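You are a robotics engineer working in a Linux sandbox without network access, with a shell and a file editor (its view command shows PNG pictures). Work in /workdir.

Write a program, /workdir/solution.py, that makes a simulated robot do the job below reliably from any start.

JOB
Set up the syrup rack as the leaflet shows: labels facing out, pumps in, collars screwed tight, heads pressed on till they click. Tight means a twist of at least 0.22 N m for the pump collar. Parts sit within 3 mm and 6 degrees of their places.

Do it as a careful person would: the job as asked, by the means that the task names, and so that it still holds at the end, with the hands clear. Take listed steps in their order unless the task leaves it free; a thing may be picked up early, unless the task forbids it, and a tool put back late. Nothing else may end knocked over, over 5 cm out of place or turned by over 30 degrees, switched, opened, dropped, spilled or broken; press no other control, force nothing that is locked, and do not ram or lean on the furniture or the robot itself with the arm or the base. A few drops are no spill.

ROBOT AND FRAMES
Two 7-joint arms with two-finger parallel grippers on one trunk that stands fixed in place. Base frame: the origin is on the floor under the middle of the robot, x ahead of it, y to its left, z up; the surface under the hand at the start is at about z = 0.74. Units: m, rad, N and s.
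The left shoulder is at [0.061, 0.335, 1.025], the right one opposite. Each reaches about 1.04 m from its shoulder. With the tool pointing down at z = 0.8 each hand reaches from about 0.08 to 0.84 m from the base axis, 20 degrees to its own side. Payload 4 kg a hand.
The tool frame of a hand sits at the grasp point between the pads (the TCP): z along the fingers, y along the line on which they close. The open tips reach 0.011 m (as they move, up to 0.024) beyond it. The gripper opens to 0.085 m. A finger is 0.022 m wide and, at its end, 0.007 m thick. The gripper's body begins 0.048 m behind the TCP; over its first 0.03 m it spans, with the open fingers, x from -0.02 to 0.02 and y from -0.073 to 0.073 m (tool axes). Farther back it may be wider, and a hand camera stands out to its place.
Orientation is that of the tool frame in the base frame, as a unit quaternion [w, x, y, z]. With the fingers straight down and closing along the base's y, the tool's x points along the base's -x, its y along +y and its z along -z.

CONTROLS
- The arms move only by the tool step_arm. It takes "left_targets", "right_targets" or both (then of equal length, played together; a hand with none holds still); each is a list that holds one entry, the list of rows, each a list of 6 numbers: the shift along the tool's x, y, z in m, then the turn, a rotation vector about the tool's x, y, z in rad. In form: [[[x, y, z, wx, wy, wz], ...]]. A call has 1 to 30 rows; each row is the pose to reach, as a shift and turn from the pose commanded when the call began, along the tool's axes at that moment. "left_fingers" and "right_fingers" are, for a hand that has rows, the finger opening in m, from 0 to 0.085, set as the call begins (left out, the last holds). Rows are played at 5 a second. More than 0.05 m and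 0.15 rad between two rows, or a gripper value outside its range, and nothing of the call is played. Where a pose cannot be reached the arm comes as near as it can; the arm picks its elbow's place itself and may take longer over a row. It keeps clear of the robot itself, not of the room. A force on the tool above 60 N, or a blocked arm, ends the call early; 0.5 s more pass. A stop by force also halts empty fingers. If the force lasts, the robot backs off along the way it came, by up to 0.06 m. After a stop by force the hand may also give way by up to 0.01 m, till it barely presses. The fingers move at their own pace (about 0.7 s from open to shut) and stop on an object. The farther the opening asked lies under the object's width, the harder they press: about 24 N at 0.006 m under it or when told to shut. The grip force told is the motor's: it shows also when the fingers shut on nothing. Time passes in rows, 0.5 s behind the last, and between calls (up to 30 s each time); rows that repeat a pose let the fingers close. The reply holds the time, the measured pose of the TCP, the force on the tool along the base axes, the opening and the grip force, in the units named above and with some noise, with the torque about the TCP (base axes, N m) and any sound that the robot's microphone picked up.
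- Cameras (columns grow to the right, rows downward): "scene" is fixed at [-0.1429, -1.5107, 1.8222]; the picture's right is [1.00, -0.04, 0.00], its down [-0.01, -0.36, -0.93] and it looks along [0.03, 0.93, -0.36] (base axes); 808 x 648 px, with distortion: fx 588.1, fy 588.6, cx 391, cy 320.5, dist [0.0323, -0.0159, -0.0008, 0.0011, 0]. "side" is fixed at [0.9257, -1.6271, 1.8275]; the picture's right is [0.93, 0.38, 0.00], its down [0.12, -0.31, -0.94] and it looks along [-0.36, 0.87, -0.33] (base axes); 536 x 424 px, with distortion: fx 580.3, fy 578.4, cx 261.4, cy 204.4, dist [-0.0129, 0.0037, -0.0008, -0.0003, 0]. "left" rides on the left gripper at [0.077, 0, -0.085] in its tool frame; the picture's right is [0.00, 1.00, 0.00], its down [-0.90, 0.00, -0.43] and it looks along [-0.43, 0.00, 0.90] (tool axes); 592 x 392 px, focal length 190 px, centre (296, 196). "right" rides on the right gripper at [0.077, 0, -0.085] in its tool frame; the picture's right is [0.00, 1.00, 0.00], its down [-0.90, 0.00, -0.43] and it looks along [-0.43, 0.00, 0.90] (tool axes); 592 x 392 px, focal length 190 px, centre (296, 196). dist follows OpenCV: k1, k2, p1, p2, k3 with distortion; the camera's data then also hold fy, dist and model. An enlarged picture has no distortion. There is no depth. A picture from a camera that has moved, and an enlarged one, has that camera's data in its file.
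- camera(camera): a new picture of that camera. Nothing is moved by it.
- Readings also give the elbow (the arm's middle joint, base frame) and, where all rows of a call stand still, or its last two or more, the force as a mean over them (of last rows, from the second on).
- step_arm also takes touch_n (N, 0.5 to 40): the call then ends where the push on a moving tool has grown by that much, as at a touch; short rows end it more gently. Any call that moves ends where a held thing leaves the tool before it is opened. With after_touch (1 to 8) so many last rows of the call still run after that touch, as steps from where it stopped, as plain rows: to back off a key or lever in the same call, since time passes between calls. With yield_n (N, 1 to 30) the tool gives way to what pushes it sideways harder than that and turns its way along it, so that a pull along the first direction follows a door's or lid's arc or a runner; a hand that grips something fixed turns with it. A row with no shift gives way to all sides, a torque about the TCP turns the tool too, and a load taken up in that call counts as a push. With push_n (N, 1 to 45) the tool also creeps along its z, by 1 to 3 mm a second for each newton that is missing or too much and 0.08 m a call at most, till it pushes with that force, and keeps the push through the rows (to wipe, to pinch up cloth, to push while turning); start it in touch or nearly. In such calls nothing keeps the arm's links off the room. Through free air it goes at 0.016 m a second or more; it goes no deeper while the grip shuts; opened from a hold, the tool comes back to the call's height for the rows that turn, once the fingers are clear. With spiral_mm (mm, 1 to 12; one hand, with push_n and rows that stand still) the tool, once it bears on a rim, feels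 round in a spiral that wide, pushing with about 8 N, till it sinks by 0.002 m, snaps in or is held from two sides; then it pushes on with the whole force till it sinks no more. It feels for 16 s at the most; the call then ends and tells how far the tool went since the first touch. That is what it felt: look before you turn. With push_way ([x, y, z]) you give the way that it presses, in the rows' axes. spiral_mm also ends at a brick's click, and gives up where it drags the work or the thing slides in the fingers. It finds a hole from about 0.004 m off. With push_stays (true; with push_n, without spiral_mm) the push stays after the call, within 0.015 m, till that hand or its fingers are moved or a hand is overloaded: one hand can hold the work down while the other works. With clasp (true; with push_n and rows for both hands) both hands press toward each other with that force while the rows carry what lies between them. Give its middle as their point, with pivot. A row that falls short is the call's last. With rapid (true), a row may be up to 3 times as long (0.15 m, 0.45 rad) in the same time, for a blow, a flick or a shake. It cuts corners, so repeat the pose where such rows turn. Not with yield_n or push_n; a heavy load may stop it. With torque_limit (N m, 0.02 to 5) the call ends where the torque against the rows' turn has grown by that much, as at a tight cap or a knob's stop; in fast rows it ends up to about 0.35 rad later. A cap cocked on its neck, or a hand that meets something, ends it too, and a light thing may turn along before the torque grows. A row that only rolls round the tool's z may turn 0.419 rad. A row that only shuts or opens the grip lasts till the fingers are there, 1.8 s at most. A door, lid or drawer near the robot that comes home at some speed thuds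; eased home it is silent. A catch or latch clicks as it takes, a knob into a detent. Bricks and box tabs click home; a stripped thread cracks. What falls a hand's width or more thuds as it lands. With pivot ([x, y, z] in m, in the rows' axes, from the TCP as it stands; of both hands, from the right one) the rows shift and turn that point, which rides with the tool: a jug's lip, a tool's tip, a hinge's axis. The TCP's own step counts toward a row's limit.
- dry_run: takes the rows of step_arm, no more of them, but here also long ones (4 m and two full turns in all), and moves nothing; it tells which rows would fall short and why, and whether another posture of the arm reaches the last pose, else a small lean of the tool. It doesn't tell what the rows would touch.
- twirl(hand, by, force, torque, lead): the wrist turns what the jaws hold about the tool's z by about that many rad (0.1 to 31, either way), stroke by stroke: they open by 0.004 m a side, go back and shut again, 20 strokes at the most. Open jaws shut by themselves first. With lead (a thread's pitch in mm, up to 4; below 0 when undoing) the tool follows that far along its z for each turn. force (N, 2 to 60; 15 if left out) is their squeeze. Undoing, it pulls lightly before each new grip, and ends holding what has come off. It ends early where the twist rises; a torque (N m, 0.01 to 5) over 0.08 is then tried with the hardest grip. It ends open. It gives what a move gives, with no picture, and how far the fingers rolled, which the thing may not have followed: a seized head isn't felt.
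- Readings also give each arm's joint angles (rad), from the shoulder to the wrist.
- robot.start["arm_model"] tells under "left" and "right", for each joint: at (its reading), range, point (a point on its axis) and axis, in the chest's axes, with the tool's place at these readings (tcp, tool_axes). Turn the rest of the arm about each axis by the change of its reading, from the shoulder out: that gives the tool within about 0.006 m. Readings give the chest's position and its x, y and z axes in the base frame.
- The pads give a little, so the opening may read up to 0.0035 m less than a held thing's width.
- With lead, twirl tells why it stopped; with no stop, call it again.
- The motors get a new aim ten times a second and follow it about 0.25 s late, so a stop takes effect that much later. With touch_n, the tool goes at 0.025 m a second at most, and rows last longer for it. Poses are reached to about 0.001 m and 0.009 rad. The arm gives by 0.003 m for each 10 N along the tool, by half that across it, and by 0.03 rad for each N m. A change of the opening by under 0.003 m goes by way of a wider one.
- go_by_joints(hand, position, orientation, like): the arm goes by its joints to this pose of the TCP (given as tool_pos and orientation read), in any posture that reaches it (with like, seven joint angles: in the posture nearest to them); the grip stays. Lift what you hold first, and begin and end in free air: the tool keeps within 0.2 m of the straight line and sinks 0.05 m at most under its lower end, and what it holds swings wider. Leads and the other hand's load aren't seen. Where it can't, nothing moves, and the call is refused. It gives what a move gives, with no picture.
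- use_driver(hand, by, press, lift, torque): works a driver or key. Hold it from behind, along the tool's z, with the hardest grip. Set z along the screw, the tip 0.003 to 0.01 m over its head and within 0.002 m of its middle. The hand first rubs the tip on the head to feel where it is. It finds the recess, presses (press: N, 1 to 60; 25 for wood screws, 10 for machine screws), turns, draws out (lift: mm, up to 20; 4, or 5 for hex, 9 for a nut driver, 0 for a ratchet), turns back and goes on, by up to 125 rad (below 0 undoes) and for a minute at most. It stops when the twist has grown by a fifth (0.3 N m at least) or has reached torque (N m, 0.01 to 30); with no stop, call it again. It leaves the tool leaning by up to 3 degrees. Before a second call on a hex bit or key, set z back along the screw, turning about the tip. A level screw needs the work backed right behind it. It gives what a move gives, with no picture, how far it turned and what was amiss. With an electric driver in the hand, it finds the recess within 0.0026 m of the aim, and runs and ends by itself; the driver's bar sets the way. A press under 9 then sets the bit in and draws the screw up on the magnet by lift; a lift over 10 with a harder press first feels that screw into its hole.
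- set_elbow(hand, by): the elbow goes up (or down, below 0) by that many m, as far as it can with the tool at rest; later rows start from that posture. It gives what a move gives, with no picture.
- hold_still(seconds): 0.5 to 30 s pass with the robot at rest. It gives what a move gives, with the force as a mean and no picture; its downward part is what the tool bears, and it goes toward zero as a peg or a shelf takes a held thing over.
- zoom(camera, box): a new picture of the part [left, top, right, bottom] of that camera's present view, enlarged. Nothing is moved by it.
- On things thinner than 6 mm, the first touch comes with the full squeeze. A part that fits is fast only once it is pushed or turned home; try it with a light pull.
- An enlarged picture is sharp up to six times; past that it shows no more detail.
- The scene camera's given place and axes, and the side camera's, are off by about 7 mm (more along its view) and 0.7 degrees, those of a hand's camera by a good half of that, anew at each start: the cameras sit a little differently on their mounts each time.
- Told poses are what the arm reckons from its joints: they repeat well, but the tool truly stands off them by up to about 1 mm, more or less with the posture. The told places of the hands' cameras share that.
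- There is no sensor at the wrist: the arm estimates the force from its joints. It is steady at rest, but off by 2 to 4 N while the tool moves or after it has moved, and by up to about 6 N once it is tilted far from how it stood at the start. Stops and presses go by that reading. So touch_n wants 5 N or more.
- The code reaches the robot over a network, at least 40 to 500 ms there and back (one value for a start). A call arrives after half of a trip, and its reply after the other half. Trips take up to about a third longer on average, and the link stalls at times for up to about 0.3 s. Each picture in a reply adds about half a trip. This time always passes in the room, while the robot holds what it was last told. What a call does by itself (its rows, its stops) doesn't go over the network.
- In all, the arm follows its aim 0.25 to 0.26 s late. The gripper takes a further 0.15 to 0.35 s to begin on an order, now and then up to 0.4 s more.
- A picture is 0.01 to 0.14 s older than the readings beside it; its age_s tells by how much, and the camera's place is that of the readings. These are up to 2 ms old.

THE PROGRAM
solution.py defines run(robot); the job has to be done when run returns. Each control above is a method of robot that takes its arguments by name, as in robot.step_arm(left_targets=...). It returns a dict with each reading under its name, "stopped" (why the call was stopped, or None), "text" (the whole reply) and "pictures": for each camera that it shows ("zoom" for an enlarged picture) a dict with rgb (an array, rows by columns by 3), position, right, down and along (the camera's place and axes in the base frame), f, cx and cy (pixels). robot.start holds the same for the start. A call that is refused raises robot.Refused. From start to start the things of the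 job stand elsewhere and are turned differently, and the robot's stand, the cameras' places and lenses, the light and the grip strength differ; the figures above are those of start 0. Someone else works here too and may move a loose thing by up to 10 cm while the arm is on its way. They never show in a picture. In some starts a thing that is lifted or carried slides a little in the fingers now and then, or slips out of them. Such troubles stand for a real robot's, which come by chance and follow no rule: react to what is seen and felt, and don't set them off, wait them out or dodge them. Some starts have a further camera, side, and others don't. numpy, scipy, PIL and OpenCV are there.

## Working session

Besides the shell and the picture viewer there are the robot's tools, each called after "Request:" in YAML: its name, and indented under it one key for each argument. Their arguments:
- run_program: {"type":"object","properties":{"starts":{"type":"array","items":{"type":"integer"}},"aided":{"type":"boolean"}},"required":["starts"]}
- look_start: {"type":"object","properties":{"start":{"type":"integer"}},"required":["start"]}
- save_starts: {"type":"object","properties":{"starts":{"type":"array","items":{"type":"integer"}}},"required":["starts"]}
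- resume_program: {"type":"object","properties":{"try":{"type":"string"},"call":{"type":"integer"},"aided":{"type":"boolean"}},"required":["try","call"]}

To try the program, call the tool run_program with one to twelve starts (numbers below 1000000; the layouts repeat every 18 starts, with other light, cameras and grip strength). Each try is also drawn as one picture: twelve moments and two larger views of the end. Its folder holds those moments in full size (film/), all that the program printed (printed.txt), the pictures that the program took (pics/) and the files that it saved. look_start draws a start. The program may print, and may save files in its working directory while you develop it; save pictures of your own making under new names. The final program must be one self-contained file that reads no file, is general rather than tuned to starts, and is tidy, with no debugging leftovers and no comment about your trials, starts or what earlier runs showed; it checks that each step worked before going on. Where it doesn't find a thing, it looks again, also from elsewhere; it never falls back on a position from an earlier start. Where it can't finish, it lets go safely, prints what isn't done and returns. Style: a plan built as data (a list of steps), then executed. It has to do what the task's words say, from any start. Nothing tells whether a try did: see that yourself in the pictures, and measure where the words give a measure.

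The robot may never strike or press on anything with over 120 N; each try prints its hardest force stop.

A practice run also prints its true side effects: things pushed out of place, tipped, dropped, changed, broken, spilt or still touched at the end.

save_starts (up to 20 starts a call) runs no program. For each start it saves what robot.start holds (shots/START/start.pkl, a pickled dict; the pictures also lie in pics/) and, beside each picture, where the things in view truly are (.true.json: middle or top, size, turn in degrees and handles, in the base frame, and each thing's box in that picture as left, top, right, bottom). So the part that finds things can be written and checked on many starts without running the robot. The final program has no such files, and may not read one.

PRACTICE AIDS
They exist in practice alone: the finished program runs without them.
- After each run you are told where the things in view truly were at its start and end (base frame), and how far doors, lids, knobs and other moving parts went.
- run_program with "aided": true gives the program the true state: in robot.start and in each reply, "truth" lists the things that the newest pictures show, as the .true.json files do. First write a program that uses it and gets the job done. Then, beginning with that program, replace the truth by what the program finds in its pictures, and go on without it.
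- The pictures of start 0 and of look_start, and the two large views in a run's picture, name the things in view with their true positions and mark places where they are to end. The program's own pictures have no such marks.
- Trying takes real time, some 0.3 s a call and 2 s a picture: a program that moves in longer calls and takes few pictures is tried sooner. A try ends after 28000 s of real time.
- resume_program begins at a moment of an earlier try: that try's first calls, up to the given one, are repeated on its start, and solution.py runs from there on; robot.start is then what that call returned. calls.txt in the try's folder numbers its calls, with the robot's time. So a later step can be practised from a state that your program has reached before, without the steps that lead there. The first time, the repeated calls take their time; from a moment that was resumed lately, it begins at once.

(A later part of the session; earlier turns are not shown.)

```bash
cd /workdir && cat src/00_head.py src/10_arm.py src/20_vision.py
```

```text
"""Sets up the syrup rack as its leaflet shows: bottles, pump stems, collars, heads, tags.

The rack stands at the edge of the arms' reach, so parts are taken with a leaning hand whose
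camera looks down on them. Each part is measured before it is gripped, in the fingers, and in
its place.
"""
from contextlib import contextmanager, suppress
from dataclasses import dataclass
from functools import cache, cached_property
from itertools import cycle, product

import cv2
import numpy as np
from scipy.spatial import ConvexHull, Delaunay
from scipy.spatial.transform import Rotation

TABLE_Z = 0.74
UP = np.array([0.0, 0.0, 1.0])
OPEN, PAD = 0.085, 0.011        # widest opening; half a finger's width


# ---------------------------------------------------------------------------- poses

def turn(vector):
    vector = np.asarray(vector, float)
    return Rotation.from_rotvec(vector.reshape(-1, 3)).as_matrix().reshape(vector.shape + (3,))


def turn_of(matrix):
    return Rotation.from_matrix(matrix).as_rotvec()


def pose(position, axes=np.eye(3)):
    position, axes = np.asarray(position, float), np.asarray(axes, float)
    out = np.zeros(np.broadcast_shapes(position.shape[:-1], axes.shape[:-2]) + (4, 4))
    out[..., :3, :3], out[..., :3, 3], out[..., 3, 3] = axes, position, 1.0
    return out


def upright(x, y, z, yaw=0.0):
    return pose([x, y, z], turn(UP * yaw))


def inverse(frame):
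    return np.linalg.inv(frame)


def apply(frame, points):
    points = np.asarray(points, float)
    if points.ndim == 1:
        return frame[..., :3, :3] @ points + frame[..., :3, 3]
    return points @ np.swapaxes(frame[..., :3, :3], -1, -2) + frame[..., None, :3, 3]


def shifted(frame, shift):
    return pose(frame[..., :3, 3] + shift, frame[..., :3, :3])


def turned_about(frame, point, vector):
    spin = turn(vector)
    return pose(point - spin @ point, spin) @ frame


def wrap(angle, period=2 * np.pi):
    return (angle + period / 2) % period - period / 2


def yaw_of(frame):
    return np.arctan2(frame[..., 1, 0] - frame[..., 0, 1], frame[..., 0, 0] + frame[..., 1, 1])


def tilt_of(frame):
    return np.arccos(np.clip(frame[..., 2, 2], -1, 1))


def lean_of(tool):
    return np.arctan2(tool[..., 2, 0], -tool[..., 2, 2])


def length(vectors):
    return np.linalg.norm(vectors, axis=-1)


def unit(vectors):
    return vectors / np.maximum(length(vectors), 1e-12)[..., None]


def leaning(heading, lean, sway=0.0):
    """Tool axes that point down and out along a heading, with the camera on the upper side."""
    heading, lean, sway = (np.asarray(angle)[..., None] for angle in (heading, lean, sway))
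    return turn(heading * UP) @ turn(sway * [1, 0, 0]) @ turn(lean * [0, -1, 0]) @ np.diag([1.0, -1.0, -1.0])


class Setback(Exception):
    """A step did not go as planned; it may be tried again."""


# ---------------------------------------------------------------------------- arms

ROW_SHIFT, ROW_TURN = 0.046, 0.14
ELBOW_UP = [0.0, 0.0, 0.0, 1.8, 0.0, 0.9, 0.0]
WRIST_TO_TCP, UPPER_ARM, FOREARM = 0.3095, 0.4208, 0.3143


class Arm:
    """One arm: its readings, its kinematics and the rows that move it."""

    def __init__(self, rig, name):
        start = rig.robot.start
        model = start["arm_model"][name]
        chest = pose(start["chest position"], np.array(start["chest axes"]).T)
        self.rig, self.name = rig, name
        self.zero, self.limits = np.array(model["at"]), np.array(model["range"])
        self.points = apply(chest, model["point"])
        self.axes = unit(np.array(model["axis"]) @ chest[:3, :3].T)
        self.crosses = np.cross(np.eye(3), self.axes[:, None])
        self.tip = chest @ pose(model["tcp"], Rotation.from_matrix(np.array(model["tool_axes"]).T).as_matrix())
        self.shoulder = np.r_[self.points[0, :2], self.points[1, 2]]
        self.side = np.sign(self.shoulder[1])
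        self.aim = self.tool
        self.mount, self.gains = np.zeros(6), np.ones(3)
        self.home = pose([0.36, 0.57 * self.side, TABLE_Z + 0.36], leaning(0.5 * self.side, 0.3))

    def reading(self, key):
        return np.array(self.rig.reply[f"{self.name}_{key}"], float)

    @property
    def tool(self):
        return pose(self.reading("tool_pos"), Rotation.from_quat(np.roll(self.reading("orientation"), -1)).as_matrix())

    @property
    def joints(self):
        return self.reading("joint angles")

    @property
    def gap(self):
        return float(self.reading("finger_gap"))

    @property
    def force(self):
        return self.reading("ft_force")

    def chain(self, joints):
        """Tool pose, joint places and joint axes for joint angles of shape (n, 7)."""
        angles = (joints - self.zero)[..., None, None]
        spins = np.eye(3) + np.sin(angles) * self.crosses + (1 - np.cos(angles)) * (self.crosses @ self.crosses)
        links = pose(self.points - (spins @ self.points[..., None])[..., 0], spins)
        for i in range(1, 7):
            links[:, i] = links[:, i - 1] @ links[:, i]
        points = (links[..., :3, :3] @ self.points[..., None])[..., 0] + links[..., :3, 3]
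        return links[:, 6] @ self.tip, points, (links[..., :3, :3] @ self.axes[..., None])[..., 0]

    def follow(self, joints, paths):
        """Joint angles (n, steps, 7) along tool paths (n, steps, 4, 4), and whether each path is kept to."""
        joints = np.tile(joints, (len(paths), 1)) if np.ndim(joints) == 1 else joints
        track, kept = [], np.ones(len(paths), bool)
        for goal in np.swapaxes(paths, 0, 1):
            for share in (0.5, 1.0, 1.0):
                tool, points, axes = self.chain(joints)
                jacobian = np.concatenate([np.cross(axes, tool[:, None, :3, 3] - points), axes], -1)
                error = np.c_[goal[:, :3, 3] - tool[:, :3, 3],
                              np.cross(tool[:, :3, :3], goal[:, :3, :3], axis=1).sum(-1) / 2]
                normal = np.swapaxes(jacobian, 1, 2) @ jacobian + 1e-5 * np.eye(6)
                step = (jacobian @ np.linalg.solve(normal, error[..., None]))[..., 0]
                joints = joints + share * np.clip(step, -1, 1)
            kept &= abs(step).max(1) < 0.06
            kept &= ((joints > self.limits[:, 0] + 0.06) & (joints < self.limits[:, 1] - 0.06)).all(1)
            track.append(joints)
        return np.stack(track, 1), kept

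    def wrist(self, tools):
        return tools[..., :3, 3] - WRIST_TO_TCP * tools[..., :3, 2] - self.shoulder

    def coordinates(self, tool):
        """Place, lean and heading of a tool pose. Paths that are straight in these keep a load upright."""
        back = -tool[:3, 2]
        swing = unit(np.cross(UP, back)) * np.arccos(np.clip(back[2], -1, 1))
        flat = turn(-swing) @ tool[:3, 0]
        wrist = self.wrist(tool)
        bearing = np.arctan2(wrist[1], wrist[0])
        heading = bearing + wrap(np.arctan2(flat[1], flat[0]) - bearing)
        return np.r_[tool[:3, 3], turn(-UP * heading) @ swing, heading]

    def path(self, stops, speed=1.0):
        """Tool poses, one per row, through the stops; the first stop is where the path begins."""
        rows = []
        for first, last in zip(stops, stops[1:]):
            a, b = self.coordinates(first), self.coordinates(last)
            angle = np.hypot(length(b[3:6] - a[3:6]), b[6] - a[6]) + abs(np.cross(a[3:6], b[3:6])[2]) / 2
            count = int(np.ceil(max(length(b[:3] - a[:3]) / ROW_SHIFT, angle / ROW_TURN, 0.01) / speed))
            way = a + (b - a) * np.linspace(0, 1, count + 1)[1:, None]
            rows.append(pose(way[:, :3], turn(way[:, 6:] * UP) @ turn(way[:, 3:6]) @ leaning(0.0, 0.0)))
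        return np.concatenate(rows)

    def rows(self, poses):
        steps = inverse(self.aim) @ np.asarray(poses)
        return [np.c_[steps[:, :3, 3], turn_of(steps[:, :3, :3])].tolist()]

    def play(self, poses, fingers=None, **options):
        return self.rig.play({self: poses}, {self: fingers}, **options)

    def go(self, *stops, speed=1.0, rest=0, **options):
        rows = self.path([self.aim, *stops], speed)
        return self.play(list(rows) + [rows[-1]] * rest, **options)

    def exact(self, goal):
        """The aim that brings the measured tool pose to the goal."""
        return goal @ inverse(self.tool) @ self.aim

    def settle(self, goal):
        """Brings the measured tool pose closely to a goal nearby."""
        for _ in range(3):
            stop = self.go(self.exact(goal), speed=0.4, rest=1)
            miss = inverse(goal) @ self.tool
            if stop or length(miss[:3, 3]) < 0.0006 and length(turn_of(miss[:3, :3])) < 0.007:
                break
        return stop

    def feel_down(self, goal, touch, beyond=0.0):
        """Goes straight down to the goal's height, or until the tool bears; tells how far above the goal it ends."""
        for _ in range(4):
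            height = self.tool[2, 3]
            self.go(shifted(self.aim, UP * (goal[2, 3] - beyond - height)), speed=0.15, touch_n=touch)
            if not goal[2, 3] + 0.0025 < self.tool[2, 3] < height - 0.002:
                break
        return self.tool[2, 3] - goal[2, 3]

    def set_fingers(self, gap):
        return self.play([self.aim], gap)

    def go_by_joints(self, goal):
        """Goes to a pose in the posture with the elbow up; tells whether that could be done."""
        quaternion = np.roll(Rotation.from_matrix(goal[:3, :3]).as_quat(), 1)
        try:
            self.rig.reply = self.rig.robot.go_by_joints(hand=self.name, position=goal[:3, 3].tolist(),
                                                         orientation=quaternion.tolist(), like=ELBOW_UP)
        except self.rig.robot.Refused:
            return False
        self.aim = self.tool
        return length(self.aim[:3, 3] - goal[:3, 3]) < 0.01

    def picture(self):
        return self.rig.robot.camera(camera=self.name)["pictures"][self.name]

    def look(self, point=None, span=None):
        """The hand camera's whole view, or the part that reaches as far as the span around a point."""
        if point is None:
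            return View(self.picture(), self.mount, self.gap, self.gains)
        whole = self.rig.robot.start["pictures"][self.name]
        full = np.array(np.shape(whole["rgb"])[1::-1])
        local = apply(inverse(self.tool @ CAMERA @ mounted(self.mount)), point)
        scale = whole["f"] / max(local[2], 0.02)
        size = (full * np.clip(2 * span * scale / full[1], 0.18, 0.9)).astype(int)
        corner = np.clip((full - size) / 2 + scale * local[:2], 0, full - size).astype(int)
        reply = self.rig.robot.zoom(camera=self.name, box=np.r_[corner, corner + size].tolist())
        return View(reply["pictures"]["zoom"], self.mount, self.gap, self.gains)


class Rig:
    """The robot's two arms and its newest readings."""

    def __init__(self, robot):
        self.robot, self.reply, self.sounds = robot, robot.start, []
        self.arms = [Arm(self, "left"), Arm(self, "right")]

    def other(self, arm):
        return self.arms[1 - self.arms.index(arm)]

    def play(self, paths, fingers=None, **options):
        """Plays tool poses on one arm or both; returns why the move ended early, or None."""
        count = max(len(poses) for poses in paths.values())
        paths = {arm: list(poses) + [poses[-1]] * (count - len(poses)) for arm, poses in paths.items()}
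        for begin in range(0, count, 30):
            call = dict(options)
            for arm, poses in paths.items():
                call[arm.name + "_targets"] = arm.rows(poses[begin:begin + 30])
                if begin == 0 and fingers and fingers.get(arm) is not None:
                    call[arm.name + "_fingers"] = float(np.clip(fingers[arm], 0, OPEN))
            self.reply = self.robot.step_arm(**call)
            self.sounds.append(str(self.reply.get("heard", "")))
            stop = self.reply["stopped"] or next((key for key in self.reply if "out of reach" in key), None)
            for arm, poses in paths.items():
                if stop or "push_n" in options:
                    arm.aim = arm.tool
                else:
                    aim = poses[begin:begin + 30][-1]
                    miss = inverse(aim) @ arm.tool
                    arm.aim = aim @ pose(0.25 * miss[:3, 3], turn(0.25 * turn_of(miss[:3, :3])))
            if stop:
                return stop
        return None


# ---------------------------------------------------------------------------- cameras

CAMERA = pose([0.0769, 0.0, -0.0844], turn([0.0, -0.4445, 0.0]) @ turn(UP * np.pi / 2))
MOUNT_SPREAD = np.array([0.003, 0.003, 0.005, 0.006, 0.006, 0.006])

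# Straight edges of the open gripper's outline, for the finger at +y (tool frame, mm).
GRIPPER_EDGES = np.array([
    [-10.99, 42.69, 8.33, -10.98, 42.64, -25.21], [9.94, 50.32, 8.95, 9.67, 43.83, 9.35],
    [5.99, 42.44, 10.82, -6.01, 42.30, 10.51], [17.27, 29.42, -66.82, 17.33, 38.58, -56.05],
    [-11.68, 61.50, -42.37, -11.97, 59.75, -57.12], [12.02, 70.52, -64.05, 12.03, 73.25, -42.70],
    [7.16, 66.27, -33.09, 6.91, 61.27, -31.02], [7.35, 55.47, -22.47, 6.82, 55.77, -8.77],
    [10.21, 11.30, -48.20, 10.09, 6.90, -48.28]]).reshape(-1, 2, 3) / 1000


def mounted(mount):
    return pose(mount[:3], turn(mount[3:6]))


class View:
    """A hand camera's picture, with its place corrected for the mount and its colours for the cast."""

    def __init__(self, picture, mount, gap, gains=1.0):
        axes = np.stack([picture["right"], picture["down"], picture["along"]], 1)
        told = pose(picture["position"], Rotation.from_matrix(axes).as_matrix())
        self.tool, self.gap = told @ inverse(CAMERA), gap
        self.frame = told @ mounted(mount)
        self.eye = self.frame[:3, 3]
        self.focal, self.centre = picture["f"], np.array([picture["cx"], picture["cy"]]) - 0.5
        self.rgb = cv2.GaussianBlur(np.float32(np.multiply(picture["rgb"], gains)), (0, 0), 0.7)
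        self.size = np.array(self.rgb.shape[1::-1])

    @cached_property
    def slopes(self):
        down, across = np.gradient(np.log(self.rgb + 25), axis=(0, 1))
        return across, down

    def project(self, points):
        local = (points - self.eye) @ self.frame[:3, :3]
        return self.centre + self.focal * local[..., :2] / np.maximum(local[..., 2:], 0.004)

    def ray(self, pixels):
        flat = (np.asarray(pixels, float) - self.centre) / self.focal
        return np.concatenate([flat, np.ones_like(flat[..., :1])], -1) @ self.frame[:3, :3].T

    def hit(self, pixels, height):
        """Where the pixels' rays meet the level plane at that height."""
        rays = self.ray(pixels)
        return self.eye + rays * ((height - self.eye[2]) / np.minimum(rays[..., 2:], -1e-3))

    def shows(self, pixels, margin=1):
        return ((pixels >= margin) & (pixels <= self.size - 1 - margin)).all(-1)


def sample(image, pixels, how=cv2.INTER_LINEAR):
    grid = np.asarray(pixels, np.float32)
    if grid.ndim == 2:
        return sample(image, grid[None], how)[0]
    return cv2.remap(image, grid, None, how, borderMode=cv2.BORDER_REPLICATE)


def peaks(strength, offsets, weight=1.0):
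    """Offset and height of the best peak in each row of edge strengths."""
    before, here, after = strength[:, :-2], strength[:, 1:-1], strength[:, 2:]
    score = np.where((here > before) & (here >= after), (strength * weight)[:, 1:-1], 0)
    row, at = np.arange(len(strength)), score.argmax(1)
    a, b, c = before[row, at], here[row, at], after[row, at]
    fine = np.clip(0.5 * (a - c) / np.minimum(a - 2 * b + c, -1e-9), -1, 1)
    return offsets[at + 1] + fine * (offsets[1] - offsets[0]), np.where(score[row, at] > 0, b, 0)


def best_shift(strength, offsets, jacobian, spread, count=500):
    """The change of parameters that lays the most outline points on edges, by shrinking random search."""
    random = np.random.default_rng(0)
    mean, scatter = np.zeros(len(spread)), np.diag(np.square(spread))
    step = offsets[1] - offsets[0]
    for blur in np.geomspace(max(len(offsets) / 16, 1), 0.8, 6):
        soft = np.pad(cv2.GaussianBlur(strength, (0, 1), blur), ((0, 0), (1, 1)))
        tries = random.multivariate_normal(mean, scatter, count)
        at = np.clip(np.round((tries @ jacobian.T - offsets[0]) / step).astype(int) + 1, 0, len(offsets) + 1)
        good = tries[np.argsort(-soft[np.arange(len(soft)), at].sum(1))[:count // 12]]
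        mean, scatter = good.mean(0), 1.3 * np.atleast_2d(np.cov(good.T))
    return mean


def robust_step(jacobian, misses, weights, offset, spread, scale):
    """Gauss-Newton step that shrugs off outliers and holds the parameters near their first guess."""
    step, prior = np.zeros(len(spread)), 1 / np.square(spread)
    for widen in (3, 2, 1, 1):
        share = weights / (1 + ((misses - jacobian @ step) / (scale * widen)) ** 2) ** 2 / scale ** 2
        step = np.linalg.solve((jacobian.T * share) @ jacobian + np.diag(prior),
                               (jacobian.T * share) @ misses - prior * offset)
    return step


def calibrate_mount(pictures):
    """How the hand camera sits on its mount, from the open gripper's outline; also the share of edges found."""
    counts = np.maximum(4, (length(GRIPPER_EDGES[:, 1] - GRIPPER_EDGES[:, 0]) * 1000).astype(int).clip(0, 20))
    points = np.concatenate([np.linspace(a, b, n) for (a, b), n in zip(GRIPPER_EDGES, counts)])
    ahead = points + np.repeat(GRIPPER_EDGES[:, 1] - GRIPPER_EDGES[:, 0], counts, 0) * 0.01
    mirror = np.array([1, -1, 1])
    points, ahead = np.r_[points, ahead * mirror], np.r_[ahead, points * mirror]
    views = [View(picture, np.zeros(6), OPEN) for picture in pictures]

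    def pixels(mount, where):
        local = apply(inverse(CAMERA @ mounted(mount)), where)
        return np.concatenate([view.centre + view.focal * local[:, :2] / local[:, 2:] for view in views])

    mount = np.zeros(6)
    for reach, share in ((26, 1.0), (8, 0.4), (3, 0), (2, 0), (2, 0)):
        at = pixels(mount, points)
        normals = unit(pixels(mount, ahead) - at) @ np.array([[0, 1], [-1, 0]])
        jacobian = np.stack([((pixels(mount + 1e-5 * e, points) - at) * normals).sum(1) / 1e-5 for e in np.eye(6)], 1)
        offsets = np.arange(-reach, reach + 0.1, 0.5)
        lines = np.split(at[:, None] + normals[:, None] * offsets[:, None], len(views))
        grey = np.concatenate([sample(v.rgb.mean(-1), line, cv2.INTER_CUBIC) for v, line in zip(views, lines)])
        inside = np.concatenate([v.shows(line) for v, line in zip(views, lines)])
        if share:
            rise = np.gradient(np.log(grey.clip(0) + 10), axis=1).clip(0) * inside
            mount += best_shift(rise / (rise + 0.1), offsets, jacobian, MOUNT_SPREAD * share, 700)
        else:
            misses, height = peaks(np.gradient(grey, axis=1), offsets)
            found = (height > 3) & inside.all(1)
            with_bias = np.c_[jacobian, np.ones(len(misses))]
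            step = robust_step(with_bias, misses, 0.3 * found, np.r_[mount, 0], np.r_[MOUNT_SPREAD, 0.3], 0.35)
            mount += step[:6]
    return mount, np.mean(found & (abs(misses - with_bias @ step) < 0.6))
```

```bash
cd /workdir && cat src/30_shapes.py src/35_parts.py src/40_find.py
```

```text
# ---------------------------------------------------------------------------- shapes

def ring(radius, height, sides=36):
    angles = np.arange(sides) * 2 * np.pi / sides
    return np.c_[radius * np.cos(angles), radius * np.sin(angles), np.full(sides, height)]


def oblong(x, y, half_x, half_y, height):
    return np.array([[x + a * half_x, y + b * half_y, height] for a, b in ((1, 1), (-1, 1), (-1, -1), (1, -1))])


class Solid:
    """A convex piece of a thing, from its corners in mm."""

    def __init__(self, corners, turned=False, traced=True):
        self.corners, self.turned, self.traced = np.concatenate(corners) / 1000, turned, traced
        self.planes = np.unique(ConvexHull(self.corners).equations.round(6), axis=0)
        low, high = self.corners.min(0), self.corners.max(0)
        self.middle, self.half = (low + high) / 2, (high - low) / 2

    def distance(self, points):
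        """Signed distance from the box or cylinder that holds the piece."""
        off = abs(points - self.middle)
        if self.turned:
            off = np.stack([np.hypot(off[..., 0], off[..., 1]), off[..., 2]], -1) - self.half[1:]
        else:
            off = off - self.half
        return length(off.clip(0)) + off.max(-1).clip(None, 0)

    def hides(self, points, eye, swell):
        near = points @ self.planes[:, :3].T + self.planes[:, 3] - swell
        far = self.planes[:, :3] @ eye + self.planes[:, 3] - swell
        cross = near / np.where(near == far, 1e-12, near - far)
        enter = np.where(near >= far, cross, 0).max(1).clip(0)
        return enter < np.where(near < far, cross, 1).min(1).clip(None, 1)


def lathe(*profile, traced=True):
    return Solid([ring(radius, height) for radius, height in profile], True, traced)


def block(x, y, half_x, half_y, foot, top, traced=True):
    return Solid([oblong(x, y, half_x, half_y, foot), oblong(x, y, half_x, half_y, top)], traced=traced)


def rounded_square(half, radius, height):
    arc = ring(radius, 0, 16)
    return np.concatenate([corner + arc[(arc[:, :2] * corner[:2] > -1e-6).all(1)]
                           for corner in oblong(0, 0, half - radius, half - radius, height)])


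def pipe(radius, *ends):
    way = unit(np.subtract(ends[1], ends[0]))
    section = ring(radius, 0, 12) @ np.stack([np.cross([0, 1, 0], way), [0, 1, 0], way])
    return Solid([section + end for end in ends])


class Shape:
    """A thing's solids, and the loops (mm) that show on its upper faces. Its front looks along -x."""

    def __init__(self, solids, loops=(), spacing=0.002):
        self.solids, self.loops, self.spacing = solids, [np.asarray(loop) / 1000 for loop in loops], spacing
        self.corners = np.concatenate([solid.corners for solid in solids])
        self.middle = (self.corners.min(0) + self.corners.max(0)) / 2
        self.radius = length(self.corners - self.middle).max()

    @cached_property
    def filling(self):
        """Points spread evenly through the solids."""
        points = np.random.default_rng(0).uniform(self.corners.min(0), self.corners.max(0), (3000, 3))
        depths = [(points @ solid.planes[:, :3].T + solid.planes[:, 3]).max(1) for solid in self.solids]
        return points[np.min(depths, 0) < -0.0008][:300]


def resting(shape, down):
    """The pose in which a shape rests on level ground, its middle over the origin, with that way of its own down."""
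    down = unit(np.asarray(down, float))
    axes = turn(unit(np.cross(down + [1e-9, 0, 0], -UP)) * np.arccos(-down[2]))
    return pose(-np.r_[(axes @ shape.middle)[:2], (shape.corners @ axes[2]).min()], axes)


def finger_tip(gap):
    """How far beyond the TCP the fingers end at that opening."""
    return np.sqrt(0.0572 ** 2 - (gap / 2 - 0.005) ** 2) - 0.0325


def gripper_balls(gap):
    """The hand as balls (x, y, z, radius) in its tool frame."""
    half, tip, shut = gap / 2, finger_tip(gap), 1 - gap / OPEN
    knuckle = (0.062 - 0.006 * shut ** 2, -0.090 + 0.024 * shut)
    rods = [((-0.0072, 0, 0.0072), (half + 0.0038, tip - 0.0038), (half + 0.0038, tip - 0.034), 0.0038, 6),
            ((0,), (half + 0.0075, tip - 0.017), (half + 0.0075, tip - 0.038), 0.007, 4),
            ((0,), (half + 0.016, tip - 0.049), (half + 0.016, tip - 0.049), 0.009, 1),
            ((-0.011, 0.011), (half + 0.008, tip - 0.046), (0.0132, -0.0805), 0.008, 6),
            ((-0.006, 0.006), (half + 0.0245, tip - 0.052), knuckle, 0.0075, 5)]
    finger = np.array([[x, y, z, radius] for xs, a, b, radius, count in rods for x in xs
                       for y, z in np.linspace(a, b, count)])
    palm = [[0, y, -0.068, 0.02] for y in (-0.015, 0.015)] + [[0, 0, -0.105, 0.04]]
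    wrist = [[0, 0, z, 0.048] for z in np.linspace(-0.14, -WRIST_TO_TCP, 5)]
    camera = [[0.082, 0, -0.096, 0.024], [0.06, 0, -0.12, 0.016]] + [[0.06, y, -0.153, 0.026] for y in (-0.027, 0.027)]
    return np.concatenate([finger, finger * [1, -1, 1, 1], palm, wrist, camera])


def balls_in_view(gap):
    balls = gripper_balls(gap)
    return balls[(balls[:, 0] < 0.03) & (balls[:, 2] > -0.11)]


def behind_hand(view, points, swell=0.0015):
    balls = balls_in_view(view.gap)
    centres, sights = apply(view.tool, balls[:, :3]) - view.eye, points - view.eye
    along = unit(sights) @ centres.T
    nearest = np.clip(along, 0, length(sights)[:, None])
    return (length(centres) ** 2 - nearest * (2 * along - nearest) < (balls[:, 3] + swell) ** 2).any(1)


def behind(shape, frame, eye, points, swell):
    back = inverse(frame)
    points, eye = apply(back, points), apply(back, eye)
    sights = unit(points - eye)
    near = length(np.cross(sights, shape.middle - eye)) < shape.radius + abs(swell)
    hidden = np.zeros(len(points), bool)
    if near.any():
        hidden[near] = np.any([solid.hides(points[near], eye, swell) for solid in shape.solids], 0)
    return hidden


def in_sight(view, points, screens=()):
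    seen = view.shows(view.project(points), 2) & ~behind_hand(view, points)
    for thing in screens:
        seen[seen] = ~behind(thing.shape, thing.frame, view.eye, points[seen], 0.0015)
    return seen


def trace(loops, spacing):
    """Evenly spaced points along closed loops, and the loops' directions there."""
    points, ways = [], []
    for loop in loops:
        sides = np.roll(loop, -1, 0) - loop
        ends = np.cumsum(length(sides))
        count = max(6, int(ends[-1] / spacing))
        marks = (np.arange(count) + 0.5) * ends[-1] / count
        at = np.searchsorted(ends, marks)
        ways.append(unit(sides[at]))
        points.append(loop[at] + sides[at] - ways[-1] * (ends[at] - marks)[:, None])
    return np.concatenate(points), np.concatenate(ways)


def outline(shape, frame, view, screens=()):
    """Points (thing's frame) on the edges that a view shows of a thing, and the edges' normals in the picture."""
    loops = [loop for loop in shape.loops if apply(inverse(frame), view.eye)[2] > loop[0, 2]]
    for solid in shape.solids:
        if solid.traced:
            flat = view.project(apply(frame, solid.corners)).astype(np.float32)
            loops.append(solid.corners[cv2.convexHull(flat, returnPoints=False)[:, 0]])
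    spacing = max(shape.spacing, 1.5 * length(apply(frame, shape.middle) - view.eye) / view.focal)
    points, ways = trace(loops, spacing)
    placed = apply(frame, points)
    seen = in_sight(view, placed, screens) & ~behind(shape, frame, view.eye, placed, -0.0002)
    along = view.project(apply(frame, points[seen] + 1e-4 * ways[seen])) - view.project(placed[seen])
    return points[seen], unit(along) @ np.array([[0, 1], [-1, 0]])


def edge_strength(view, pixels, normals, offsets):
    """How sharply the colour changes along each normal, from 0 to 1; edges that run another way count little."""
    lines = pixels[:, None] + normals[:, None] * offsets[:, None]
    across, down = (sample(slope, lines, cv2.INTER_CUBIC) for slope in view.slopes)
    nx, ny = normals[:, :1, None], normals[:, 1:, None]
    change = (length(across * nx + down * ny) - length(across * ny - down * nx)).clip(0) * view.shows(lines)
    return change / (change + 0.06)


def fit(shape, guess, views, spread, basis=None, screens=(), reach=0.004):
    """Lays a thing's outline on the edges in the views.

    The pose may shift along and turn about the axes of the basis by about the spread; edges are
    looked for as far as the reach. Returns the pose and the share of its outline that lies on edges.
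    """
    basis = pose(guess[:3, 3]) if basis is None else basis
    spread, state = np.maximum(spread, 1e-6), np.zeros(6)
    inner, match = inverse(basis) @ guess, 0.0

    def placed(change):
        return basis @ mounted(change) @ inner

    for searching, share in ((True, 1.0), (False, 0.2), (False, 0.1)):
        frame, strengths, jacobians, grains = placed(state), [], [], []
        nudged = np.stack([placed(state + 1e-5 * e) for e in np.eye(6)])
        sizes = [length(apply(frame, shape.middle) - view.eye) / view.focal for view in views]
        span = max(reach * share, 2.5 * min(sizes))
        offsets = np.linspace(-span, span, int(np.clip(4 * span / min(sizes), 11, 91)))
        for view, size in zip(views, sizes):
            points, normals = outline(shape, frame, view, screens)
            if len(points):
                pixels = view.project(apply(frame, points))
                strengths.append(edge_strength(view, pixels, normals, offsets / size))
                jacobians.append(((view.project(apply(nudged, points)) - pixels) * normals).sum(-1).T * size / 1e-5)
                grains.append(np.full(len(points), 0.0002 + 0.5 * size))
        if sum(map(len, grains)) < 10:
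            return guess, 0.0
        strength, jacobian, grain = np.concatenate(strengths), np.concatenate(jacobians), np.concatenate(grains)
        if searching:
            state += best_shift(strength, offsets, jacobian, spread)
        else:
            misses, height = peaks(strength, offsets, np.exp(-0.5 * (offsets / span) ** 2))
            step = robust_step(jacobian, misses, height * (height > 0.2), state, spread, grain)
            state += step
            match = np.mean(np.clip(4 * height - 0.8, 0, 1) * (abs(misses - jacobian @ step) < 2 * grain))
    return placed(state), float(match)


POCKET_YS = 0.090 * np.array([1.5, 0.5, -0.5, -1.5])
SLOT_X, RACK_TOP, POCKET_FLOOR, SLOT_FLOOR = -0.0603, 0.032, 0.006, 0.022
BOTTLE_HALF, NECK_TOP, STEM_TOP, STAND_TOP, TAG_FOOT = 0.0245, 0.1325, 0.0442, 0.1284, 0.004
STAND_HOLES = oblong(0, 0, 0.035, 0.030, STAND_TOP)
HOLDER_YS = 0.078 * np.array([1.5, 0.5, -0.5, -1.5])

RACK = Shape([block(-18, 0, 58.6, 180, 0, 30, traced=False)],
             [oblong(-18, 0, 58.6, 180, 32)]
             + [oblong(x, y, half_x, half_y, z) for y in POCKET_YS * 1000 for x, half_x, half_y, z in (
                 (0, 27.35, 27.35, 32), (0, 25.75, 25.75, 30.2), (-60.3, 4.9, 24, 32), (-60.3, 3.35, 22.4, 30.2))],
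             spacing=0.006)
STAND = Shape([block(0, 0, 57, 51, 0, 128.2, traced=False)],
              [oblong(0, 0, 57, 51, 128.4)]
              + [hole + loop for hole in STAND_HOLES * 1000 for loop in (ring(13.4, 1), ring(6, 43))], spacing=0.004)
HOLDER = Shape([block(0, 0, 14.5, 150, 0, 11.8, traced=False)],
               [oblong(0, 0, 14.5, 150, 12)] + [oblong(0, y, 3, 22, 42) for y in HOLDER_YS * 1000], spacing=0.004)
BOTTLE = Shape([Solid([rounded_square(23.5, 4.5, 0), rounded_square(24.5, 5.5, 2), rounded_square(24.5, 5.5, 98),
                       rounded_square(22.9, 3.9, 101.9), rounded_square(19.6, 0.6, 103.5)]),
                lathe((22, 103.5), (19.3, 108), (13.5, 112.5), traced=False),
                lathe((13.5, 112.5), (14, 118), (14, 129), (13.4, 132.5))],
               [ring(10.36, 131.8), ring(13.4, 132.5)], spacing=0.003)
STEM = Shape([lathe((13.4, 0), (13.4, 2)), lathe((6.05, 2), (6.05, 42.7), (4.55, 44.2)),
              lathe((9, 0), (9, -35), (2.5, -46)), lathe((2.5, -46), (2.5, -120.5))], spacing=0.0015)
COLLAR = Shape([lathe((18.6, 0), (18.6, 16.6), (17.2, 18))], [ring(6.68, 18), ring(17.2, 18)], spacing=0.0015)
HEAD = Shape([lathe((15, 12), (15, 22), (13.2, 24)), lathe((11, 0), (11, 12)),
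              pipe(3.5, (-14, 0, 16.5), (-36.8, 0, 15)), pipe(3.4, (-36.8, 0, 15), (-40, 0, 9.5))],
             [ring(13.2, 24)], spacing=0.0015)
TAG = Shape([block(0, 0, 3, 22, 0, 38)], [oblong(0, 0, 3, 22, 38)], spacing=0.0015)
TAG_EDGE = Shape([block(0, 0, 3, 22, 36.5, 39.5)])

# Room left for the leaflet and the wall behind the rack, and for whatever lies past the stem stand.
LEAFLET = Shape([block(5, -15, 8, 222, -5, 305)])
LEAFLET_ON_RACK = pose([0.057, 0, 0.002], turn([0, np.radians(30), 0]))
BACKDROP = Shape([block(325, 0, 50, 1500, 0, 1500), block(190, -15, 85, 222, 0, 90), block(230, -15, 45, 222, 0, 200)])
NEIGHBOURS = Shape([block(10, -395, 115, 300, 0, 112), block(235, -505, 115, 300, 0, 300),
                    block(0, -615, 190, 300, 0, 230), block(-150, -460, 40, 300, 0, 25)])


@dataclass(frozen=True, eq=False)
class Kind:
    """How a kind of part looks, is gripped and goes in. Heights are in the part's own frame."""
    name: str
    shape: Shape
    colour: str
    width: float            # between the pads
    grip_height: float      # where the pads meet its axis
    grip_floor: float       # the fingers stay above this
    overreach: float        # where it has fallen over, the fingers reach this far past its axis at most
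    leans: tuple            # of the hand, in degrees, the best first
    sway: float             # in a tight spot the hand may also lean sideways by this many degrees
    lift: float             # straight up by this much, it is clear of what it stood in
    depth: float            # it goes this far into or onto its seat before it bears
    period: float           # its outline repeats after this turn; 0 if it is round
    match: float            # at least this share of its outline shows
    falls: tuple            # the ways that may be down once it has fallen

    @property
    def round(self):
        return self.period == 0


ON_FOOT, ON_SIDE, ON_TOP = (0, 0, -1), (1, 0, 0), (0, 0, 1)
KINDS = {kind.name: kind for kind in (
    Kind("bottle", BOTTLE, "flavour", width=0.028, grip_height=0.126, grip_floor=0.1145, overreach=0.016,
         leans=(30, 36, 24, 42, 18, 48, 55, 10, 0), sway=0, lift=0.040, depth=0.026, period=np.pi / 2, match=0.62,
         falls=(ON_FOOT, ON_SIDE)),
    Kind("stem", STEM, "white", width=0.012, grip_height=0.031, grip_floor=0.008, overreach=0.012,
         leans=(42, 36, 48, 30, 55, 62, 70), sway=0, lift=0.137, depth=0.1205, period=0, match=0.45,
         falls=((1, 0, -0.09),)),
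    Kind("collar", COLLAR, "brass", width=0.0375, grip_height=0.013, grip_floor=0.0025, overreach=0.012,
         leans=(32, 27, 38, 22, 44, 16, 50, 8, 0), sway=9, lift=0.030, depth=0.0507, period=0, match=0.62,
         falls=(ON_FOOT, ON_SIDE, ON_TOP)),
    Kind("head", HEAD, "black", width=0.030, grip_height=0.017, grip_floor=0.003, overreach=0.012,
         leans=(30, 24, 36, 42, 18, 48, 13, 7, 0), sway=17, lift=0.030, depth=0.005, period=2 * np.pi, match=0.62,
         falls=(ON_FOOT, ON_TOP, *((-0.28, side, slope) for side in (-1, 1) for slope in (0, -0.3)))),
    Kind("tag", TAG, "flavour", width=0.044, grip_height=0.031, grip_floor=0.018, overreach=0.0025,
         leans=(48, 53, 43, 58), sway=0, lift=0.030, depth=0.010, period=np.pi, match=0.6,
         falls=(ON_FOOT, ON_SIDE)))}
STANDING, LYING, UPSIDE_DOWN = range(3)


@dataclass(eq=False)
class Thing:
    """Something on the table, and its pose as last measured."""
    shape: Shape
    frame: np.ndarray
    kind: Kind = None
    flavour: str = None
    label_votes: np.ndarray = None      # of a bottle, for each side from its front on

    @property
    def position(self):
        return self.frame[:3, 3]

    @property
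    def middle(self):
        return apply(self.frame, self.shape.middle)

    @property
    def grip(self):
        return apply(self.frame, UP * self.kind.grip_height)

    @property
    def crest(self):
        """Where a finger from above meets the part."""
        column = apply(self.frame, UP * self.shape.middle) + UP * np.arange(0, 0.04, 0.001)[:, None]
        local = apply(inverse(self.frame), column)
        return column[np.min([solid.distance(local) for solid in self.shape.solids], 0) < 0.0005][-1]

    @property
    def posture(self):
        return int(round(tilt_of(self.frame) / (np.pi / 2)))

# ---------------------------------------------------------------------------- finding things

CELL, TABLE_GREY = 0.002, 140
TABLE_GRID = np.stack(np.meshgrid(np.arange(0.16, 1.1, CELL), np.arange(-0.75, 0.8, CELL), [TABLE_Z],
                                  indexing="ij"), -1)[:, :, 0].astype(np.float32)
HUES = {"caramel": (20, 10), "banana": (52, 20), "cherry": (355, 14), "mint": (138, 30)}
LABEL = np.stack(np.meshgrid([-0.0245], np.linspace(-0.016, 0.016, 33), np.linspace(0.048, 0.077, 30)), -1)[:, 0]


def tone(rgb):
    """Hue in degrees, saturation and brightness of colours."""
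    rgb = np.asarray(rgb, np.float32)
    return np.moveaxis(cv2.cvtColor(rgb.reshape(-1, 1, 3), cv2.COLOR_RGB2HSV).reshape(rgb.shape), -1, 0)


def grey_gains(view):
    """The gains that give the table the same neutral grey in every camera."""
    points = TABLE_GRID[150:330:4, 250:550:4].reshape(-1, 3).astype(float)
    colours = sample(view.rgb, view.project(points[in_sight(view, points)])) + 1
    greys = colours.mean(1, keepdims=True)
    return TABLE_GREY / (np.median(colours / greys, 0) * np.median(greys))


def silhouette(view, things, swell=0):
    mask = np.zeros(view.rgb.shape[:2], np.uint8)
    for thing in things:
        for solid in thing.shape.solids:
            corners = view.project(apply(thing.frame, solid.corners)).clip(-9000, 9000)
            cv2.fillConvexPoly(mask, cv2.convexHull(corners.round().astype(np.int32)), 1)
    return cv2.dilate(mask, None, iterations=swell) > 0


def hand_silhouette(view):
    mask, balls = np.zeros(view.rgb.shape[:2], np.uint8), balls_in_view(view.gap)
    directions = unit(np.concatenate([ring(1, height, 8) for height in (-2.4, -0.4, 0.4, 2.4)]))
    for ball in balls:
        corners = view.project(apply(view.tool, ball[:3] + directions * (ball[3] + 0.0035)))
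        cv2.fillConvexPoly(mask, cv2.convexHull(corners.round().astype(np.int32)), 1)
    return mask > 0


def likely_places(view, shape, least, screens, yaws=(0.0,)):
    """Upright poses at which a shape's level loops lie best on the picture's edges, the best first."""
    picture = np.log(view.rgb + 25)
    usable = np.pad(~(hand_silhouette(view) | silhouette(view, screens))[1:-1, 1:-1], 1).astype(np.float32)
    scores, total = np.zeros((len(yaws),) + TABLE_GRID.shape[:2], np.float32), 0
    half = int(shape.radius / CELL) + 2
    for height in {round(loop[0, 2], 2) for loop in shape.loops}:
        loops = [loop for loop in shape.loops if round(loop[0, 2], 2) == height]
        pixels = view.project(TABLE_GRID + np.float32(UP * loops[0][0, 2]))
        gx, gy = np.gradient(sample(picture, pixels, cv2.INTER_CUBIC), axis=(0, 1))
        weight = sample(usable, pixels) / ((gx * gx + gy * gy).sum(-1) + 0.006)
        edges = [weight * (gx * gx - gy * gy).sum(-1), weight * (2 * gx * gy).sum(-1)]
        points, ways = trace(loops, CELL / 2)
        rarity = np.mean((ways @ ways.T) ** 2, 1) ** -0.5
        total += rarity.sum()
        for score, yaw in zip(scores, yaws):
            cells = tuple((half + points @ turn(UP * yaw).T / CELL).round().astype(int).T[:2])
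            angle = 2 * (np.arctan2(ways[:, 0], -ways[:, 1]) + yaw)
            for edge, part in zip(edges, (np.cos(angle), np.sin(angle))):
                kernel = np.zeros((2 * half + 1,) * 2, np.float32)
                np.add.at(kernel, cells, part * rarity)
                score += cv2.filter2D(edge, -1, kernel, borderType=cv2.BORDER_CONSTANT)
    best = scores.max(0) / total
    tops = np.argwhere((best == cv2.dilate(best, np.ones((15, 15)))) & (best > least))
    tops = tops[np.argsort(-best[tuple(tops.T)])[:12]]
    return [upright(*TABLE_GRID[i, j, :2], TABLE_Z, yaws[scores[:, i, j].argmax()]) for i, j in tops]


def colours_of(view, shape, frame, screens=()):
    """Hue, saturation and brightness of pixels that show a thing."""
    points = apply(frame, shape.filling)
    points = points[in_sight(view, points, screens)]
    return tone(sample(view.rgb, view.project(points)) if len(points) else np.zeros((1, 3)))


def measure_standing(view, kind, position, screens=()):
    """The best fit of an upright part near that position, at any turn."""
    spread = np.array([0.002, 0.002, 0, 0, 0, 0 if kind.round else 0.12])
    yaws = [0.0] if kind.round else np.arange(0, kind.period - 0.01, np.radians(15))
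    frame, _ = max((fit(kind.shape, upright(*position, yaw), [view], spread, screens=screens, reach=0.006)
                    for yaw in yaws), key=lambda found: found[1])
    return fit(kind.shape, frame, [view], spread * 0.5, screens=screens)


def flavour_of(hue, saturation):
    """The flavour whose colour most of the pixels have, or None."""
    shares = {name: np.mean((abs(wrap(hue - wanted, 360)) < width) & (saturation > 0.33))
              for name, (wanted, width) in HUES.items()}
    best = max(shares, key=shares.get)
    return best if shares[best] > 0.22 else None


def recognise(view, kind, frame, screens):
    """The part at that pose, if the colours there fit its kind."""
    hue, saturation, brightness = colours_of(view, kind.shape, frame, screens)
    flavour = flavour_of(hue, saturation)
    fits = {"flavour": flavour is not None,
            "brass": flavour == "banana",
            "black": np.median(saturation) < 0.3 and np.percentile(brightness, 15) < 100,
            "white": np.percentile(saturation, 65) < 0.3 and np.percentile(brightness, 80) > 70}[kind.colour]
    return Thing(kind.shape, frame, kind, flavour if kind.colour == "flavour" else None) if fits else None


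def label_slant(frame, eye):
    """How steeply an eye looks onto a bottle's front."""
    return np.arcsin(-unit(apply(inverse(frame), eye) - LABEL.mean((0, 1)))[..., 0])


def shows_label(view, frame, screens):
    """Whether the front of a bottle at that pose bears the label; None where the view cannot tell."""
    points = apply(frame, LABEL.reshape(-1, 3))
    if label_slant(frame, view.eye) < np.radians(12) or not in_sight(view, points[::7], screens).all():
        return None
    _, saturation, brightness = tone(sample(view.rgb, view.project(points).reshape(*LABEL.shape[:2], 2)))
    logs = np.log(brightness + 10)
    lettering = np.std(cv2.GaussianBlur(logs, (0, 0), 1) - cv2.GaussianBlur(logs, (0, 0), 5))
    if np.median(saturation) > 0.45 or lettering < 0.02:
        return False
    return True if np.median(saturation) < 0.32 and np.median(brightness) > 75 and lettering > 0.038 else None


def looks_bare(view, spot, radius):
    points = spot + np.concatenate([ring(radius * share, 0, 24) for share in (0.15, 0.45, 0.75, 1.0)])
    if not in_sight(view, points).all():
        return False
    _, saturation, brightness = tone(sample(view.rgb, view.project(points)))
    return saturation.max() < 0.25 and brightness.min() > 0.62 * brightness.max()
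```

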